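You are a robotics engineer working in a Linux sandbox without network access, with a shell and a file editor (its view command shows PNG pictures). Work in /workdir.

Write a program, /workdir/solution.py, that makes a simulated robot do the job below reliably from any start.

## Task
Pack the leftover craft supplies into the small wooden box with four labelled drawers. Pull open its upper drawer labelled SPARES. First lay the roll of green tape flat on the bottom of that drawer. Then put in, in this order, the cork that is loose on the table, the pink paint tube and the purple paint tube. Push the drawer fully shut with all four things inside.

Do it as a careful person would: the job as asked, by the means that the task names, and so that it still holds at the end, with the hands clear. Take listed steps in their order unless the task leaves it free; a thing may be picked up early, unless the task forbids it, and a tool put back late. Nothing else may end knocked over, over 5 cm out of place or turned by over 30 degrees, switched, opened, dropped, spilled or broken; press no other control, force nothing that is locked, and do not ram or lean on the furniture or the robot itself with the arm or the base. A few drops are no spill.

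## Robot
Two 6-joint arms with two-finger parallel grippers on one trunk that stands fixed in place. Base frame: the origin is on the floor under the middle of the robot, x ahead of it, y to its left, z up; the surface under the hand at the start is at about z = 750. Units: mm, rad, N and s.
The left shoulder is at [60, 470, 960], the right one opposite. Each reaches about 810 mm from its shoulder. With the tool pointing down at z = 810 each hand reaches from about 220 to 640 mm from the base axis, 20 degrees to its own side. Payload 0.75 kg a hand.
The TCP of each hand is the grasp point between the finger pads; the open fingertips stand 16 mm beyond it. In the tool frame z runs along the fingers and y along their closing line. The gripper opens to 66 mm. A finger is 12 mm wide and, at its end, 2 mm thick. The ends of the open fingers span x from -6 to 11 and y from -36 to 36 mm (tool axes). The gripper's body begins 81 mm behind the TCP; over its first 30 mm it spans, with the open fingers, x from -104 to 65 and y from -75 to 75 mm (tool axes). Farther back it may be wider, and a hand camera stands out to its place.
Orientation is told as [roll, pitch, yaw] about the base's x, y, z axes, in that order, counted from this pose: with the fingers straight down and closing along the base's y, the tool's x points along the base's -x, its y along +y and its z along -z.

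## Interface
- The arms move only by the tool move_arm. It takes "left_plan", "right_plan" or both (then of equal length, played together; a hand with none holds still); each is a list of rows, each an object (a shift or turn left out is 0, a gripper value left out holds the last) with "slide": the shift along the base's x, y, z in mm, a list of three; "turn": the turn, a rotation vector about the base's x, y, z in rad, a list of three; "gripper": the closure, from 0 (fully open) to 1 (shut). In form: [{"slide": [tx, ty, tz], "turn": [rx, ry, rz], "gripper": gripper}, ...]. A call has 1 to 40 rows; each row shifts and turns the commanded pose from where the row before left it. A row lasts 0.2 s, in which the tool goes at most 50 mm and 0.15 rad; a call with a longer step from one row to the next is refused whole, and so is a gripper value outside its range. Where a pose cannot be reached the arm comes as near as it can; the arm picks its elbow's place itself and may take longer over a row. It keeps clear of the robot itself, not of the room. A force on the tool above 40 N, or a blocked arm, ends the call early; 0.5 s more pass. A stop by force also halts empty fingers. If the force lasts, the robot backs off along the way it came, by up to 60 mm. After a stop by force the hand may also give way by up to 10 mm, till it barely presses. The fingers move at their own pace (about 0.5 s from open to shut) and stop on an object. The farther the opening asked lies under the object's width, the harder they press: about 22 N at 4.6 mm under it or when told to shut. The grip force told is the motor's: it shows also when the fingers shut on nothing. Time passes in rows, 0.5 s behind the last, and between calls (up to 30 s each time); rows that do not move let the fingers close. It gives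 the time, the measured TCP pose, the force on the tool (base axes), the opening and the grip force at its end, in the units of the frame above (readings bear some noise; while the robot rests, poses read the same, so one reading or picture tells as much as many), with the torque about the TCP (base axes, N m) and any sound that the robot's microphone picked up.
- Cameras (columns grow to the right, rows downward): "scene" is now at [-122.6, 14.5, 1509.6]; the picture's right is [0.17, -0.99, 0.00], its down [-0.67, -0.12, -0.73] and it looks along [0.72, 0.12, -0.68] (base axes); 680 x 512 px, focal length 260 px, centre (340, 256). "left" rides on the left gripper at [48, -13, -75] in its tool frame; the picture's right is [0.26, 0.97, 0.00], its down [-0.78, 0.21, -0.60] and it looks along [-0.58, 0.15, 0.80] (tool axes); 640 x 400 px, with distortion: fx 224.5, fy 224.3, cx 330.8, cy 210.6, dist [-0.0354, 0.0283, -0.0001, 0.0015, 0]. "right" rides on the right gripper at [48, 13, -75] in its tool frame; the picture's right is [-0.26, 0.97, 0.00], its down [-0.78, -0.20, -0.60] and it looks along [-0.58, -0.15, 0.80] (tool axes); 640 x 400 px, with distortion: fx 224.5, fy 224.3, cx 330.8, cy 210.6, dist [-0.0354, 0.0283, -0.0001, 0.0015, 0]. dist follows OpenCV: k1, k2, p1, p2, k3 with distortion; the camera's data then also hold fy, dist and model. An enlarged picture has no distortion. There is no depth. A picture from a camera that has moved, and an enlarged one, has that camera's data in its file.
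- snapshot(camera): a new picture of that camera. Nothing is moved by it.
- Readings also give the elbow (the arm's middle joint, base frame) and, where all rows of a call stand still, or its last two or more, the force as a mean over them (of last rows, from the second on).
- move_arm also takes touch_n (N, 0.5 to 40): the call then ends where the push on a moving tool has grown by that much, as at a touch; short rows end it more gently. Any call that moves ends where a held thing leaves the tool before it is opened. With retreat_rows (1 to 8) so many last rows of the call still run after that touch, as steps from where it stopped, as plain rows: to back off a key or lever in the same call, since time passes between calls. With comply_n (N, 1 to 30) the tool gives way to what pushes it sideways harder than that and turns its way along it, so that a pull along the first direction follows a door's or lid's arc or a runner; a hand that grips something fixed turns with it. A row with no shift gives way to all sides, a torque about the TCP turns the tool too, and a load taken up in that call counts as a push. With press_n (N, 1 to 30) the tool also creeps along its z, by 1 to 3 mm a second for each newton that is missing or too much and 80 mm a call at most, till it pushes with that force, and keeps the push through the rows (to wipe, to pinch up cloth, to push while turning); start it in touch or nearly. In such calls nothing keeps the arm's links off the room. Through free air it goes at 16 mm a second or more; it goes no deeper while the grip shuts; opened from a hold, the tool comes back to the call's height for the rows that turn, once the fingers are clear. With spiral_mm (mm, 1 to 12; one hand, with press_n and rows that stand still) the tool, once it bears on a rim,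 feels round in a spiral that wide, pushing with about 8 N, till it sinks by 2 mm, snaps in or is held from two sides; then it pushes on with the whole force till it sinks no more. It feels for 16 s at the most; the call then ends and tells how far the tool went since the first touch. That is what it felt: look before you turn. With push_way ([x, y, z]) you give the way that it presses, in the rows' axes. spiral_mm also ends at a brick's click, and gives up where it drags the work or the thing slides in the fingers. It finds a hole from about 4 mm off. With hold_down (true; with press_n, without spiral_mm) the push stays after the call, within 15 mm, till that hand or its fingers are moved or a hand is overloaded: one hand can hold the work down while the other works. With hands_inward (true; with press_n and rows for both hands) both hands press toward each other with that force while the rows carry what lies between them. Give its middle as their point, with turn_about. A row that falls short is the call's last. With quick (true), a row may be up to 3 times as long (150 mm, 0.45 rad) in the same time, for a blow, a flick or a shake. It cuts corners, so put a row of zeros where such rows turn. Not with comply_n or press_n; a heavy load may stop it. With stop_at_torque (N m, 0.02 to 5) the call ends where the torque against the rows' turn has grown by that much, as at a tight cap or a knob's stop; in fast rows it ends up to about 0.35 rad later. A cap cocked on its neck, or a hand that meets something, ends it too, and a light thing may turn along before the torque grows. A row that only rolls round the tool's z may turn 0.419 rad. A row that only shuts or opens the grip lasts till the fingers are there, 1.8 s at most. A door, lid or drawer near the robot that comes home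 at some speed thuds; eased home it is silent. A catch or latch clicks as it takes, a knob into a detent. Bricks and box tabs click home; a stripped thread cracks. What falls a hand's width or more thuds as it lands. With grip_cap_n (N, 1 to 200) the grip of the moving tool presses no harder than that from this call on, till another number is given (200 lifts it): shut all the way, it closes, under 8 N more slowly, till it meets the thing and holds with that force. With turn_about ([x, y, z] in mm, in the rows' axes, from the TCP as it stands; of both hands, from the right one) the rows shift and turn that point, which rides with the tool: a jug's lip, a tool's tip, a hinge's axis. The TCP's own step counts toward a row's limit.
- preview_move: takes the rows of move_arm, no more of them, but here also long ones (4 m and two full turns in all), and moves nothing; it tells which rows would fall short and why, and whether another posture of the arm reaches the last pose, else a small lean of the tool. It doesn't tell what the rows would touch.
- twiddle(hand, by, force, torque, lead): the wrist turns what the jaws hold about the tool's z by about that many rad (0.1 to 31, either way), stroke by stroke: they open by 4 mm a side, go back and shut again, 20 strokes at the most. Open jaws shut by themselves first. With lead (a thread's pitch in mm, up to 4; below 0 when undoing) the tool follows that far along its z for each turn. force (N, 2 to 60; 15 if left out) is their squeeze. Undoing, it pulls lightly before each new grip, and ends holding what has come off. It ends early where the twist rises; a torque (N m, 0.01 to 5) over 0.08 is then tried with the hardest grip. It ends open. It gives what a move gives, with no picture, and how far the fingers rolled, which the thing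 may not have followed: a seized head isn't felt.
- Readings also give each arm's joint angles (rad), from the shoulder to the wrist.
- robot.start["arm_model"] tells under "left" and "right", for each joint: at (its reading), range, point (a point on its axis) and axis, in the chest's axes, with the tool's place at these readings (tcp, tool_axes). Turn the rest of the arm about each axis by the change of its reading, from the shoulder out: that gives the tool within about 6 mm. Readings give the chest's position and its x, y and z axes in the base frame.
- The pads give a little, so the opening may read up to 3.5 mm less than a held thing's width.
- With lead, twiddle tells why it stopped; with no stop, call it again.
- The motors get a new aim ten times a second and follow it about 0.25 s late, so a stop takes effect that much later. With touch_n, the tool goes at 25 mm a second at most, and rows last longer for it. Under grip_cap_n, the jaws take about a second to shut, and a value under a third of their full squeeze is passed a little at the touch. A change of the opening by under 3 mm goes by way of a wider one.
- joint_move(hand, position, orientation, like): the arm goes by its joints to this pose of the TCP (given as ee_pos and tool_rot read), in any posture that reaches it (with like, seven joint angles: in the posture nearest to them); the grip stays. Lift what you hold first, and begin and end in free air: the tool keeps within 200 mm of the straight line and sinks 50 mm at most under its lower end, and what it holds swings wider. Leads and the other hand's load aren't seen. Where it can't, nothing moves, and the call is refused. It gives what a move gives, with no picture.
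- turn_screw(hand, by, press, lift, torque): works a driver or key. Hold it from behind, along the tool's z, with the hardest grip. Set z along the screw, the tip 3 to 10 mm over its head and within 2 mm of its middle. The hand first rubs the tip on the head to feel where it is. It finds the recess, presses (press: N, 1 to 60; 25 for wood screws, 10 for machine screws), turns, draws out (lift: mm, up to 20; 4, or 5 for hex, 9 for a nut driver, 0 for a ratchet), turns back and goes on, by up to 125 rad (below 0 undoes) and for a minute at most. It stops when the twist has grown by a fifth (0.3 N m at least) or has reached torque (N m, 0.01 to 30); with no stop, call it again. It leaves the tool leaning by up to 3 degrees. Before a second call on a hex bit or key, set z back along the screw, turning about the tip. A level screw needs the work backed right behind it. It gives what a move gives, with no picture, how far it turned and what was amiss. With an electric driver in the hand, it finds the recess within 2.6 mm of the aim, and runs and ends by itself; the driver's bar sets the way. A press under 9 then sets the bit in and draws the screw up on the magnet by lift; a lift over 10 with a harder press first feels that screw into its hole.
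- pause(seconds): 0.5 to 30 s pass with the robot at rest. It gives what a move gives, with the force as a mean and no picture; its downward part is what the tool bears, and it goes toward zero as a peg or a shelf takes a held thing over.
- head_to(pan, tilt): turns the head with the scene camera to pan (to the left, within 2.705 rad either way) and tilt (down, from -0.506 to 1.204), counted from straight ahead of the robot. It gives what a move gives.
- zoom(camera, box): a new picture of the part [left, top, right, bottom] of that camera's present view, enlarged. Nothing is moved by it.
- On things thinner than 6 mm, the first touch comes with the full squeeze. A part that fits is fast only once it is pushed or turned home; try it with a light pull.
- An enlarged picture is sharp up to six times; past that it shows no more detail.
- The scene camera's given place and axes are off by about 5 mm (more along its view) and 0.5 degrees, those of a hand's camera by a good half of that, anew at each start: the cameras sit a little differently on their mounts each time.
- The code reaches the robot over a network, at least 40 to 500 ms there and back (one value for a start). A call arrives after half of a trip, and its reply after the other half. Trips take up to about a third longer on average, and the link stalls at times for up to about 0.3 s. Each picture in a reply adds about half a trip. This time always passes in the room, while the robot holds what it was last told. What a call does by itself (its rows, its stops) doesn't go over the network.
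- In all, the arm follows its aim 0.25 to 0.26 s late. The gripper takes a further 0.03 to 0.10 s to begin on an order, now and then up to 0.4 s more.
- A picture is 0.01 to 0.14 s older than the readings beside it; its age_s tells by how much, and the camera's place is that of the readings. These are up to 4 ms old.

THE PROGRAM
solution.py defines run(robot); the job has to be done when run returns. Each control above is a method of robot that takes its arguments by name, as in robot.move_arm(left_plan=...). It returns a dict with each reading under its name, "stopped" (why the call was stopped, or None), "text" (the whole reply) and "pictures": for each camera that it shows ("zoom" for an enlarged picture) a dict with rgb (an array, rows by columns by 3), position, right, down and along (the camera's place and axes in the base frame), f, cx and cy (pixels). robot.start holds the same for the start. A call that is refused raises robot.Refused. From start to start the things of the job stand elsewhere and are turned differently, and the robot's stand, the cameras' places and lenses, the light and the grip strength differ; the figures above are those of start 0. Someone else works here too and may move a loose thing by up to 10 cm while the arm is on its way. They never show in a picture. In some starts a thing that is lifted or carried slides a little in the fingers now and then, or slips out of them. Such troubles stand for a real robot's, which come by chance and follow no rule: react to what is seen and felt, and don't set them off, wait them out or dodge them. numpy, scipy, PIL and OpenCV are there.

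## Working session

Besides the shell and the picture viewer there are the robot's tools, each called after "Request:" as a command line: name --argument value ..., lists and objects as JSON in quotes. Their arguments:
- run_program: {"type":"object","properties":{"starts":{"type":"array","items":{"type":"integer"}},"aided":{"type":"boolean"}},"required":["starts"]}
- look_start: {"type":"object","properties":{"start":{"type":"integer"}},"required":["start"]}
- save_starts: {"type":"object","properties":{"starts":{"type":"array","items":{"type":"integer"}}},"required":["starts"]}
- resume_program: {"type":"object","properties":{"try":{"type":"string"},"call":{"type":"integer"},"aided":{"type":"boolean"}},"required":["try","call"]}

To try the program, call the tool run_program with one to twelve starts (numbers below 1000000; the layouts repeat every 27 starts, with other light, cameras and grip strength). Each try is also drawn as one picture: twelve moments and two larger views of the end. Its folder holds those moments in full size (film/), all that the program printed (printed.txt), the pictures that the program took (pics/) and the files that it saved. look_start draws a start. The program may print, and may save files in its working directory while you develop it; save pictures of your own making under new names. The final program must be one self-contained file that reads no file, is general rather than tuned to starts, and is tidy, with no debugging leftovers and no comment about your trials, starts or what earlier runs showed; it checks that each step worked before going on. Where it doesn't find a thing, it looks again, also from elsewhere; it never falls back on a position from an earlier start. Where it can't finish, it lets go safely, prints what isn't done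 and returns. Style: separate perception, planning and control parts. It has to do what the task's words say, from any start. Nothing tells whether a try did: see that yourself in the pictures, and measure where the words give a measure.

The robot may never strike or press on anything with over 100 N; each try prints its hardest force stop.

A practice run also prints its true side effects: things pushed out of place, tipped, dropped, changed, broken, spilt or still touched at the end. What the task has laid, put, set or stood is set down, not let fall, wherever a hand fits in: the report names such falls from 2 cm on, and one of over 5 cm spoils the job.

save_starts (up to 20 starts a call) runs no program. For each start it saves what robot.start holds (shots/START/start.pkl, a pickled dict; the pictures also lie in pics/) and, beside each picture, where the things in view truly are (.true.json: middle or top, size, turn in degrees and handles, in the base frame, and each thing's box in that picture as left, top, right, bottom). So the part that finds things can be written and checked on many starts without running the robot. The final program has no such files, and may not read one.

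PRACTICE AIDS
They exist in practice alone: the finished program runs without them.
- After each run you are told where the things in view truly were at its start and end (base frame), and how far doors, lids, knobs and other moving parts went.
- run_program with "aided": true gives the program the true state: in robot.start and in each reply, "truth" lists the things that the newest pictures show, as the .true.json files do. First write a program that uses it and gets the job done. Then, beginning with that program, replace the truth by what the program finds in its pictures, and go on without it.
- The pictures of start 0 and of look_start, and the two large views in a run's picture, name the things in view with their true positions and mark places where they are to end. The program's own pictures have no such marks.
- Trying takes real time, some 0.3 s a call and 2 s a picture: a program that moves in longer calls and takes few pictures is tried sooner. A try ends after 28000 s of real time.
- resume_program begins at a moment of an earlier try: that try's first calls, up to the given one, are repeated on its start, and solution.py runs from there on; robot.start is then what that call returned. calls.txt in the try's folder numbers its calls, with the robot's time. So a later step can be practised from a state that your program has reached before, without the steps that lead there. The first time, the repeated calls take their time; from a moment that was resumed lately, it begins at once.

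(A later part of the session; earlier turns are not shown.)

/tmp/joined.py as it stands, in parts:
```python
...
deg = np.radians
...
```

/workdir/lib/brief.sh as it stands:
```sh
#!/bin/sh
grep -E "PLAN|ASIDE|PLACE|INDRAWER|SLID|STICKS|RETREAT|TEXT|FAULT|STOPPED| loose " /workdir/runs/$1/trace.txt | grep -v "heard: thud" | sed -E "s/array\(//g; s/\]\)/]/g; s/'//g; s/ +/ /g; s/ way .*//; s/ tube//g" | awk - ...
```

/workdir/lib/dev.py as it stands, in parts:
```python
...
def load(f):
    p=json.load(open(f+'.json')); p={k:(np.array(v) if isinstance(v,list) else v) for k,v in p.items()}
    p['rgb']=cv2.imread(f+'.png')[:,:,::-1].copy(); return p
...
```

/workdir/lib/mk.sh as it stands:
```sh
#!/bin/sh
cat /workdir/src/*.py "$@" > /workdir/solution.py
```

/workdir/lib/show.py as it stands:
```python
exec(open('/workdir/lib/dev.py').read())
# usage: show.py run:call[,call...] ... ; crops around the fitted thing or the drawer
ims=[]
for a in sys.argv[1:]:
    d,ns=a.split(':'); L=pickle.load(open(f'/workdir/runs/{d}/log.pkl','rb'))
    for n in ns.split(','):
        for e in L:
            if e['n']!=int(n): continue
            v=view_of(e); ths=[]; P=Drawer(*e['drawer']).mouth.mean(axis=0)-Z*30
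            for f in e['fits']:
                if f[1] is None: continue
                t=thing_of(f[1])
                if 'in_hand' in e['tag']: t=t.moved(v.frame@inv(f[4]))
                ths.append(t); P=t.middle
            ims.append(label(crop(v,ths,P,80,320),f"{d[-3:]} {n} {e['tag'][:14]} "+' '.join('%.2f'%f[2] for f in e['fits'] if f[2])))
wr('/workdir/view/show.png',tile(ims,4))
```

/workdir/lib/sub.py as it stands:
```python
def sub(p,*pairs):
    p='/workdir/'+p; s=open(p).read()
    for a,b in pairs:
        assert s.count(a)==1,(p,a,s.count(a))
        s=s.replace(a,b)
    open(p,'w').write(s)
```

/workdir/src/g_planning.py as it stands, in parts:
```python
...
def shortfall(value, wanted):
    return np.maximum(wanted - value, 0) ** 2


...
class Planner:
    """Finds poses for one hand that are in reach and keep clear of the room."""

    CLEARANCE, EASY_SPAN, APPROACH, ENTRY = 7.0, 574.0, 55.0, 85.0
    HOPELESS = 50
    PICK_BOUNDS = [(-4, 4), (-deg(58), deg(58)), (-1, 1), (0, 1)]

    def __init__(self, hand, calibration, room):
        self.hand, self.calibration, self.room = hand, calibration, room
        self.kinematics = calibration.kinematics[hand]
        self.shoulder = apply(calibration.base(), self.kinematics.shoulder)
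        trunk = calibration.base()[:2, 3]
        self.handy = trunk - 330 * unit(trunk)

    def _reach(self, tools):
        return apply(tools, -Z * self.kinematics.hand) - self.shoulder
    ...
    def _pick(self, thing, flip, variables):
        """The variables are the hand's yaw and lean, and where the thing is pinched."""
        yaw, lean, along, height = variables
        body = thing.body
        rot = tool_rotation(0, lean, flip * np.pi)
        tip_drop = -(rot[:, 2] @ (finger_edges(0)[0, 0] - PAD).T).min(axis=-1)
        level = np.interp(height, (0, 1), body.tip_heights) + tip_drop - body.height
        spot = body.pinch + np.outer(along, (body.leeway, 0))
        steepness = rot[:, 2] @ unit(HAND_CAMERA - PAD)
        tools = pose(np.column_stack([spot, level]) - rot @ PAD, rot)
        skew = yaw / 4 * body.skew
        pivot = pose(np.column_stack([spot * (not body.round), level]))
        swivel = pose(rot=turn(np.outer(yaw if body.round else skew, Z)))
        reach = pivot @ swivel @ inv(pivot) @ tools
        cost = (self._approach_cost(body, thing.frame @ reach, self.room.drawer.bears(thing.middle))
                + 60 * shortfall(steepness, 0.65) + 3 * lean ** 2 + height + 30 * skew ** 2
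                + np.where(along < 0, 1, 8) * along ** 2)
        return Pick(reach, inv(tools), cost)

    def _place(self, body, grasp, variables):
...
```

```bash
cd /workdir; python3 - <<'E'
exec(open('lib/sub.py').read())
sub('src/g_planning.py',
('''    PICK_BOUNDS = [(-4, 4), (-deg(58), deg(58)), (-1, 1), (0, 1)]
''','''    PICK_BOUNDS = [(-4, 4), (-deg(58), deg(58)), (-1, 1), (0, 1)]
    HOLE_LEAN = deg(21)  # A finger that leans much farther in the tape's hole may wedge there.
'''),
('''                + np.where(along < 0, 1, 8) * along ** 2)
''','''                + np.where(along < 0, 1, 8) * along ** 2
                + 1000 * bool(body.hole) * shortfall(self.HOLE_LEAN, abs(lean)))
'''))
E
time OMP_NUM_THREADS=1 python3 lib/tapeplan.py 0,1,2
```

```text
 0 0 [530. 100.] [-218.   69.] l cost 7.5/6.5 lean 9 fall 11.1
 1 0 [530.  50.] [-160.  265.] l cost 9.7/9.0 lean 16 fall 12.2
 2 0 [580.  50.] [-163.  313.] l cost 13.2/11.8 lean 21 fall 15.0
 3 0 [580.  50.] [-181.  274.] l cost 13.2/11.8 lean 20 fall 15.0
 4 0 [580. 100.] [-272.  103.] l cost 9.5/9.1 lean 15 fall 12.4
 5 0 [530.   0.] [-151.  108.] r cost 13.7/4.6 lean 23 fall 9.7
 6 0 [580.  50.] [-187.  219.] l cost 13.2/11.8 lean 20 fall 14.9
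 7 0 [530.  50.] [-214.   28.] r cost 5.3/5.0 lean 17 fall 10.5
 8 0 [480.  50.] [-154.  110.] l cost 3.3/2.7 lean 14 fall 2.9
 9 0 [530.   0.] [-268.  180.] l cost 16.0/14.5 lean 20 fall 17.4
10 0 [580.  50.] [-242.  181.] l cost 13.3/11.8 lean 21 fall 14.8
11 0 [530.  50.] [-145.   68.] l cost 7.5/6.9 lean 12 fall 12.3
12 0 [530.   0.] [-184.  140.] l cost 15.6/14.7 lean 21 fall 15.1
13 0 [530.  50.] [-255.  152.] l cost 9.6/9.2 lean 13 fall 12.5
14 0 [480. 100.] [-240.  202.] l cost 3.6/3.4 lean 14 fall 8.4
15 0 [530.  50.] [-242.  167.] l cost 9.7/9.1 lean 13 fall 12.3
16 0 [530.  50.] [-227.  171.] l cost 5.5/5.1 lean 17 fall 10.5
17 0 [530.  50.] [-268.  245.] l cost 9.7/8.9 lean 17 fall 12.2
18 0 [530.  50.] [-116.  155.] l cost 7.5/6.9 lean 12 fall 12.3
19 0 [530. 100.] [-249.  213.] l cost 7.6/6.6 lean 6 fall 11.3
20 0 [530.  50.] [-274.  193.] l cost 5.5/5.2 lean 17 fall 10.7
21 0 [530. 100.] [-211.  127.] l cost 3.5/2.6 lean 15 fall 2.4
22 0 [530.  50.] [-154.  265.] l cost 5.5/5.1 lean 17 fall 10.6
23 0 [580. 100.] [-263.  160.] l cost 9.7/8.9 lean 16 fall 12.2
24 0 [530.  50.] [-171.  240.] l cost 5.6/5.2 lean 17 fall 10.7
25 0 [530.  50.] [-156.  307.] l cost 9.6/9.1 lean 15 fall 12.4
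26 0 [530.   0.] [-148.  179.] l cost 15.9/14.5 lean 20 fall 17.3
 0 1 [530. 100.] [-166.  151.] l cost 3.5/2.6 lean 17 fall 2.5
 1 1 [530.  50.] [-96. 286.] l cost 9.7/8.8 lean 13 fall 12.2
 2 1 [580.  50.] [-102.  360.] l cost 13.2/11.8 lean 20 fall 15.0
 3 1 [580.  50.] [-238.  294.] l cost 13.3/11.8 lean 20 fall 14.8
 4 1 [580. 100.] [-262.   34.] l cost 9.7/8.7 lean 15 fall 12.0
 5 1 [530.   0.] [-88. 160.] l cost 15.9/14.7 lean 21 fall 15.2
 6 1 [580.  50.] [-143.  195.] l cost 13.4/11.8 lean 20 fall 14.9
 7 1 [530.  50.] [-118.   45.] l cost 5.9/5.1 lean 17 fall 10.4
 8 1 [480.  50.] [-99. 145.] l cost 3.6/3.4 lean 16 fall 8.3
 9 1 [530.   0.] [-235.   89.] r cost 3.7/3.3 lean 17 fall 8.2
10 1 [580.  50.] [-263.  135.] l cost 13.3/11.9 lean 19 fall 16.0
11 1 [530.  50.] [-92.  64.] l cost 9.7/8.9 lean 13 fall 12.3
12 1 [530.   0.] [-244.  142.] r cost 11.0/3.5 lean 23 fall 8.4
13 1 [530.  50.] [-164.  171.] l cost 5.5/5.1 lean 17 fall 10.6
14 1 [480. 100.] [-205.  147.] l cost 3.7/3.5 lean 12 fall 8.4
15 1 [530.  50.] [-199.  257.] l cost 5.7/5.2 lean 17 fall 10.6
16 1 [530.  50.] [-228.  258.] l cost 9.6/9.0 lean 13 fall 12.4
17 1 [530.  50.] [-267.  187.] l cost 5.5/5.1 lean 17 fall 10.6
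18 1 [530.  50.] [-127.  103.] l cost 5.6/5.1 lean 18 fall 10.4
19 1 [530. 100.] [-228.  141.] l cost 4.5/4.0 lean 9 fall 9.1
20 1 [530.  50.] [-206.  251.] l cost 6.1/5.0 lean 18 fall 10.4
21 1 [530. 100.] [-158.  177.] l cost 7.6/7.2 lean 10 fall 10.9
22 1 [530.  50.] [-130.  213.] l cost 9.6/9.1 lean 13 fall 12.4
23 1 [580. 100.] [-223.   77.] l cost 9.5/9.2 lean 12 fall 12.5
24 1 [530.  50.] [-193.  191.] l cost 5.5/5.2 lean 17 fall 10.6
25 1 [530.  50.] [-217.  299.] l cost 9.6/9.1 lean 13 fall 12.5
26 1 [530.   0.] [-145.  252.] l cost 15.7/14.4 lean 21 fall 15.4
 0 2 [530. 100.] [-235.  132.] l cost 4.5/4.1 lean 7 fall 9.3
 1 2 [530.  50.] [-125.  336.] l cost 9.8/8.8 lean 14 fall 12.6
 2 2 [580.  50.] [-217.  360.] l cost 13.3/11.9 lean 20 fall 14.8
 3 2 [580.  50.] [-132.  204.] l cost 13.3/11.8 lean 20 fall 14.9
 4 2 [580. 100.] [-298.  193.] l cost 9.7/8.9 lean 13 fall 12.3
 5 2 [530.   0.] [-112.  165.] l cost 15.8/14.3 lean 21 fall 15.3
 6 2 [580.  50.] [-217.  308.] l cost 13.2/11.8 lean 21 fall 14.8
 7 2 [530.  50.] [-175.   73.] l cost 5.7/5.2 lean 18 fall 10.5
 8 2 [480.  50.] [-100.  155.] l cost 3.7/3.4 lean 15 fall 8.3
 9 2 [530.   0.] [-253.  274.] l cost 15.8/14.3 lean 21 fall 15.5
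10 2 [580.  50.] [-302.  212.] l cost 13.3/11.9 lean 19 fall 15.0
11 2 [530.  50.] [-186.   36.] l cost 5.5/5.2 lean 17 fall 10.7
12 2 [530.   0.] [-120.  161.] l cost 15.7/14.3 lean 21 fall 15.4
13 2 [530.  50.] [-261.  230.] l cost 9.6/9.1 lean 14 fall 12.4
14 2 [480. 100.] [-197.  157.] l cost 3.7/3.5 lean 12 fall 8.5
15 2 [530.  50.] [-256.   91.] l cost 9.6/9.3 lean 11 fall 12.6
16 2 [530.  50.] [-181.  205.] l cost 5.5/5.2 lean 18 fall 10.4
17 2 [530.  50.] [-267.  193.] l cost 5.5/5.2 lean 17 fall 10.7
18 2 [530.  50.] [-46. 176.] l cost 9.6/9.0 lean 13 fall 12.4
19 2 [530. 100.] [-290.  265.] l cost 7.6/7.3 lean 8 fall 11.0
20 2 [530.  50.] [-176.  187.] l cost 5.5/5.2 lean 17 fall 10.7
21 2 [530. 100.] [-184.  171.] l cost 3.7/3.5 lean 13 fall 8.5
22 2 [530.  50.] [-133.  180.] l cost 5.5/5.2 lean 17 fall 10.5
23 2 [580. 100.] [-210.  120.] l cost 5.6/5.3 lean 17 fall 10.8
24 2 [530.  50.] [-237.  202.] l cost 9.7/8.9 lean 17 fall 12.1
25 2 [530.  50.] [-110.  240.] l cost 5.5/5.2 lean 18 fall 10.5
26 2 [530.   0.] [-78. 228.] l cost 15.9/14.5 lean 21 fall 17.2
real	3m7.137s
user	6m5.457s
sys	0m0.236s
```

```bash
cd /workdir; for f in runs/02[358]_start*/trace.txt; do n=$(grep -c "PLACE" $f); p=$(grep -c "PLAN" $f); echo -n "$(echo $f | cut -d/ -f2):$n/$p "; done; echo; grep -H "look_in_hand" runs/02[358]_start*/trace.txt | awk -F: '{print $1, $2}' | sed 's#runs/##; s#/trace.txt##; s#  fit look_in_hand<carry_to##' | awk 'NR%2==1{a=$(NF-1)} NR%2==0{print $0, "stayed", a}' | awk '$(NF-3)-$NF>0.06'
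```

```text
023_start202:4/4 023_start212:4/6 023_start213:4/5 023_start214:4/4 023_start215:4/5 023_start216:4/7 023_start217:4/5 023_start218:4/4 023_start219:4/4 023_start220:5/8 023_start221:4/5 023_start222:4/5 025_start213:4/4 025_start217:4/4 025_start218:4/4 025_start221:4/6 028_start223:4/5 028_start224:4/4 028_start225:1/1 028_start226:4/5 028_start227:4/5 028_start228:4/4 028_start229:4/4 028_start230:4/4 028_start231:4/5 028_start232:4/5 028_start233:4/4 028_start234:4/4 
023_start212 206  purple tube moved [-3.7 -0.4 15. ] [-2.1 25.5 -1.4] 0.62 0.37 stayed 0.43
023_start217 180  purple tube moved [-1.7 -0.1 11.7] [ 2.6 34.3  2.7] 0.65 0.32 stayed 0.47
023_start220 131  cork moved [ -1.    2.3 -11.7] [ -2.9 -13.2   2.1] 0.49 0.61 stayed 0.36
023_start220 269  purple tube moved [-6.4 -0.4  8.9] [-2.  19.3 -2.1] 0.58 0.37 stayed 0.33
023_start220 271  purple tube moved [-3.   4.4 11. ] [-2.2  6.4 -2.8] 0.63 0.59 stayed 0.57
023_start222 83  tape moved [-2.4 -0.9 -0.9] [-2.8 -9.7  1.2] 0.84 0.55 stayed 0.75
023_start222 115  cork moved [ 10.9   1.1 -14.3] [ 1.9 30.1  0.8] 0.75 0.75 stayed 0.63
023_start222 179  purple tube moved [-0.3  0.1 -0.9] [-2.9 11.2  0.2] 0.62 0.77 stayed 0.54
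025_start221 111  cork moved [-3.   1.4 -4.1] [0.1 0.6 1.1] 0.83 0.48 stayed 0.72
028_start231 139  pink tube moved [-12.7   2.2  -6.5] [-2.4 -1.7  1.4] 0.55 0.41 stayed 0.43
```

```bash
cd /workdir; for s in 223 229 230; do grep -n "look_in_drawer<stow opening\|INDRAWER" runs/028_start$s/trace.txt | cut -c1-150; done
```

```text
89:78 look_in_drawer<stow opening 66.0 -> 66.0 tcp [-35.9 -39.4 219. ]
92:83 INDRAWER tape ('0.69 0.68', array([-46.8, -57.3, 107.2]), 'top 117', 'tilt 1')
152:127 look_in_drawer<stow opening 66.0 -> 65.9 tcp [-48.3 -23.3 227.1]
155:131 INDRAWER cork ('0.70 0.80', array([-44.8, -60.7, 112.8]), 'top 129', 'tilt 3')
192:161 look_in_drawer<stow opening 66.0 -> 66.0 tcp [-86.9 -60.3 235.6]
195:166 INDRAWER pink tube ('0.70 0.78', array([-32. , -34.9, 128.3]), 'top 140', 'tilt 25')
230:196 look_in_drawer<stow opening 66.0 -> 66.0 tcp [-116.1  -30.2  239.6]
233:201 INDRAWER purple tube ('0.67 0.87', array([ -9.9, -55.9, 117.2]), 'top 143', 'tilt 25')
87:76 look_in_drawer<stow opening 66.0 -> 65.8 tcp [-62.5 -67.4 228.6]
90:80 INDRAWER tape ('0.72 0.74', array([-34.1, -48.4, 106.8]), 'top 117', 'tilt 1')
128:109 look_in_drawer<stow opening 66.0 -> 66.2 tcp [-52.4 -26.9 221.7]
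131:114 INDRAWER cork ('0.80 0.87', array([-30. , -47.9, 112.8]), 'top 129', 'tilt 3')
168:144 look_in_drawer<stow opening 66.0 -> 66.2 tcp [-105.4  -57.2  236.5]
171:149 INDRAWER pink tube ('0.77 0.80', array([-26.7, -31.9, 118.5]), 'top 126', 'tilt 7')
205:178 look_in_drawer<stow opening 66.0 -> 65.8 tcp [-121.5  -33.   237.9]
208:183 INDRAWER purple tube ('0.77 0.98', array([-23.9, -48.2, 132.8]), 'top 141', 'tilt 5')
89:78 look_in_drawer<stow opening 66.0 -> 66.1 tcp [-30.5 -56.2 217.1]
92:83 INDRAWER tape ('0.62 0.61', array([-52.2, -54.6, 106.3]), 'top 118', 'tilt 4')
131:113 look_in_drawer<stow opening 66.0 -> 65.6 tcp [-46.4 -32.1 223.5]
134:117 INDRAWER cork ('0.60 0.91', array([-53. , -58.7, 126.9]), 'top 146', 'tilt 32')
170:146 look_in_drawer<stow opening 66.0 -> 65.9 tcp [-94.3 -70.2 237.1]
173:151 INDRAWER pink tube ('0.63 0.70', array([-18. , -17.9,  97.5]), 'top 104', 'tilt 26')
209:182 look_in_drawer<stow opening 66.0 -> 65.9 tcp [-100.9  -69.4  236.3]
212:187 INDRAWER purple tube ('0.61 0.76', array([-21.4, -24.5, 127.4]), 'top 160', 'tilt 66')
```

```bash
cd /workdir; python3 - <<'E'
import pickle
for s in (223,229,230):
    L=pickle.load(open(f'runs/028_start{s}/log.pkl','rb'))
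    print(s,[(e['n'],e['tag'][:18]) for e in L if 'look_in_drawer' in e['tag']])
E
for s in 212 217 220; do grep -n -B3 -A3 "look_in_hand.*purple" runs/023_start$s/trace.txt | cut -c1-140 | head -16; done
```

```text
223 [(81, 'look_in_drawer<sto'), (83, 'look_in_drawer<sto'), (129, 'look_in_drawer<sto'), (131, 'look_in_drawer<sto'), (164, 'look_in_drawer<sto'), (166, 'look_in_drawer<sto'), (199, 'look_in_drawer<sto'), (201, 'look_in_drawer<sto')]
229 [(78, 'look_in_drawer<sto'), (80, 'look_in_drawer<sto'), (112, 'look_in_drawer<sto'), (114, 'look_in_drawer<sto'), (147, 'look_in_drawer<sto'), (149, 'look_in_drawer<sto'), (181, 'look_in_drawer<sto'), (183, 'look_in_drawer<sto')]
230 [(81, 'look_in_drawer<sto'), (83, 'look_in_drawer<sto'), (115, 'look_in_drawer<sto'), (117, 'look_in_drawer<sto'), (149, 'look_in_drawer<sto'), (151, 'look_in_drawer<sto'), (185, 'look_in_drawer<sto'), (187, 'look_in_drawer<sto')]
211-179 take<pack opening 0 -> 16.2 tcp [ -93.7 -290.8   18.7]
212-180 take<pack r 5 [ -98.7 -290.9   51.1] err [1.7 0.3 2.5] 0.4 F [16.5, 10.9, -7.0] w 16.2 el 1.57 
213-181 travel<carry_to r 18 [-256.1  -61.2   64.7] err [0.2 0.4 1.2] 0.1 F [2.9, 6.7, 4.7] w 16.2 el 1.07 
214:182   fit look_in_hand<carry_to purple tube moved [0.6 0.1 0.6] [-1.4  4.6  1. ] 0.74 0.71
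215:182   fit look_in_hand<carry_to purple tube moved [-0.7 -0.1  0.4] [-2.7  9.2  1.5] 0.75 0.71
216-183 set_down<pack r 3 [-256.1  -61.2   39.7] err [-0.2 -0.  -0. ] 0.1 F [3.0, 6.2, 4.8] w 16.2 el 1.09 
217-184 set_down<pack r 5 [-256.1  -61.2   19.7] err [-0.6 -0.5 -0.5] 0.2 F [3.1, 4.5, 4.9] w 16.2 el 1.10 
218-186 let_go<set_down opening 36.2 -> 36.4 tcp [-256.8  -61.    17.7]
--
238-204 take<pack l 5 [-282.5  -65.3   51.5] err [ 0.4 -1.7  1.7] 0.8 F [6.5, -14.9, -8.7] w 14.9 el 1.54 
239-204 PLACE purple tube cost 11.9 fall 13.7 at [-21.7 -62.6 132.6] ypr [ -3.   12.6 -21.1] way [-0.8  0.3  1. ]
240-205 travel<carry_to l 17 [-117.5  -30.2  236.9] err [ 1.4  0.4 -2.7] 0.4 F [-14.2, 12.5, -3.3] w 14.9 el 1.17 
241:206   fit look_in_hand<carry_to purple tube moved [-0.1 -0.5 -1.8] [-1.   0.6 -2. ] 0.43 0.48
242:206   fit look_in_hand<carry_to purple tube moved [-3.7 -0.4 15. ] [-2.1 25.5 -1.4] 0.62 0.37
243-207   fit_camera track_chest<stow ('0.72', array([ 0.1,  1. , -0. ]))
244-207 chest moved [ 0.1 -0.  -0.  -0.  -0.   0.1] total [-0.  -0.3 -0.  -0.   0.   0.1]
206-178 take<pack r 4 [-106.5 -290.1   52.7] err [3.6 3.1 2.2] 0.8 F [11.8, 8.8, -9.4] w 15.4 el 2.01 
207-178 PLACE purple tube cost 13.6 fall 16.3 at [-22.2 -54.3 135.2] ypr [-26.9  10.6  20.5] way [-0.8  0.1  1. ]
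208-179 travel<carry_to r 15 [-113.1  -45.4  238.8] err [-0.6 -0.9 -1.7] 1.6 F [-15.3, -21.8, -7.1] w 15.4 el 0.97 
209:180   fit look_in_hand<carry_to purple tube moved [-2.5 -0.9  1.1] [ 1.3 -2.1 -1. ] 0.47 0.63
210:180   fit look_in_hand<carry_to purple tube moved [-1.7 -0.1 11.7] [ 2.6 34.3  2.7] 0.65 0.32
211-181   fit_camera track_chest<stow ('0.92', array([ 0., -0., -0.]))
212-181 chest moved [ 0. -0. -0. -0.  0. -0.] total [-0.9 -0.4 -0.  -0.   0.   0. ]
213-182 stow<pack r 4 [-97.1 -46.5 219.8] err [ 1.5 -0.7  0.3] 1.3 F [-8.3, -11.0, -1.0] w 15.4 el 0.96 
286-241 take<pack opening 0 -> 16.8 tcp [ -86.5 -290.3   20.7]
287-242 take<pack r 5 [ -92.7 -291.1   52.8] err [0.8 0.  1.4] 0.4 F [14.1, 10.9, -8.4] w 16.8 el 1.63 
288-243 travel<carry_to r 18 [-248.2  -53.2   66.7] err [-1.5  0.6  0.1] 0.6 F [1.7, 5.5, 5.7] w 16.8 el 1.08 
289:244   fit look_in_hand<carry_to purple tube moved [-1.5 -1.1  1.6] [ 0.5 -3.9 -1. ] 0.63 0.76
290:244   fit look_in_hand<carry_to purple tube moved [-2.4 -1.1  3.6] [ 0.1 -4.8 -1.3] 0.65 0.74
291-245 set_down<pack r 3 [-248.2  -53.2   41.7] err [ 0.3 -0.8  1.4] 0.4 F [1.1, 4.0, 4.8] w 16.8 el 1.11 
292-246 set_down<pack r 6 [-248.2  -53.2   21.7] err [1.8 0.5 0.7] 0.6 F [-1.1, -3.6, 4.3] w 16.8 el 1.10 
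293-248 let_go<set_down opening 36.2 -> 36.7 tcp [-247.3  -53.7   20.6]
--
314-267 take<pack l 5 [-279.2  -58.9   51.7] err [ 1.4 -2.3  0.8] 0.7 F [6.5, -15.5, -8.5] w 14.8 el 1.56 
315-267 PLACE purple tube cost 11.0 fall 12.7 at [-24.2 -68.2 131.6] ypr [ -8.1  15.3 -21.5] way [-0.7  0.4  1. ]
316-268 travel<carry_to l 19 [-109.4  -28.1  237.5] err [ 2.8 -0.  -2.8] 0.5 F [-17.1, 13.5, -3.3] w 14.8 el 1.15 
317:269   fit look_in_hand<carry_to purple tube moved [-0.3 -0.2 -2.5] [-1.3 -1.6  0.5] 0.33 0.47
318:269   fit look_in_hand<carry_to purple tube moved [-6.4 -0.4  8.9] [-2.  19.3 -2.1] 0.58 0.37
319-269 SLID [-13.7  -1.9   2.2  -2.   19.3  -2.1]
320-269 PLACE purple tube cost 19.0 fall 17.3 at [-21.6 -69.4 129.3] ypr [-8.2 23.9 -8.9] way [-0.6  0.2  1. ]
```

```bash
cd /workdir; python3 lib/show.py 028_start223:199,201 028_start229:181,183 028_start230:149,151,185,187
```

```text
(no output)
```

View /workdir/view/show.png

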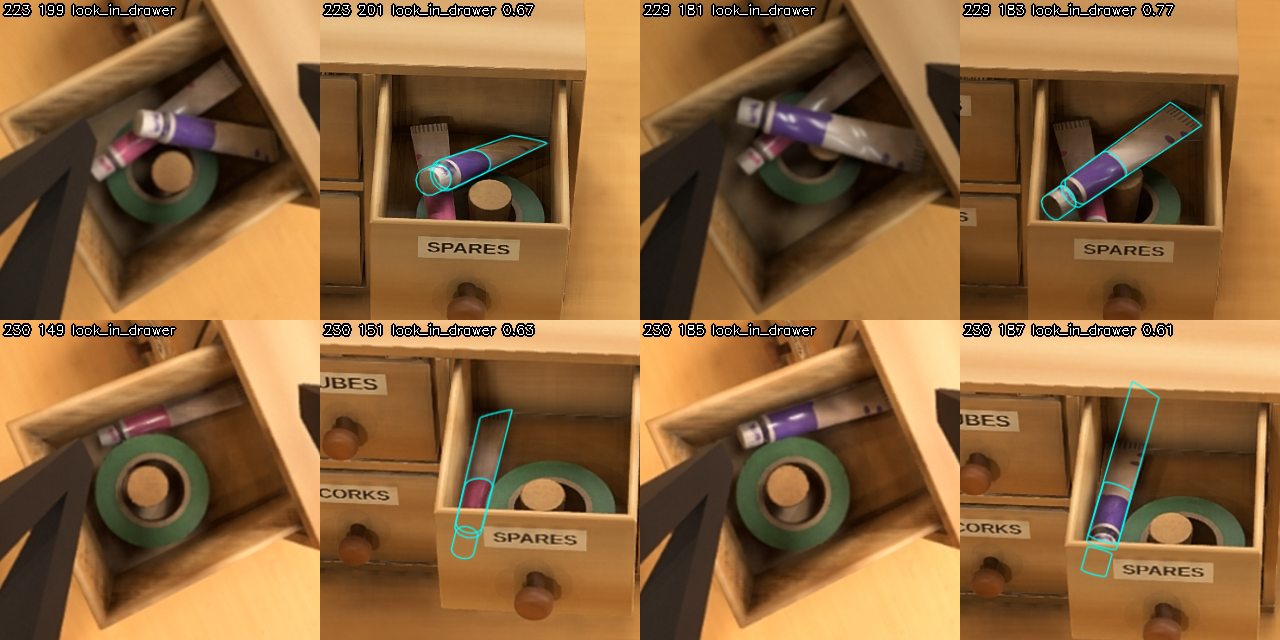

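```bash
cd /workdir; lib/mk.sh lib/trace.py; python3 -c "import ast;ast.parse(open('solution.py').read())"
```

```text
(no output)
```

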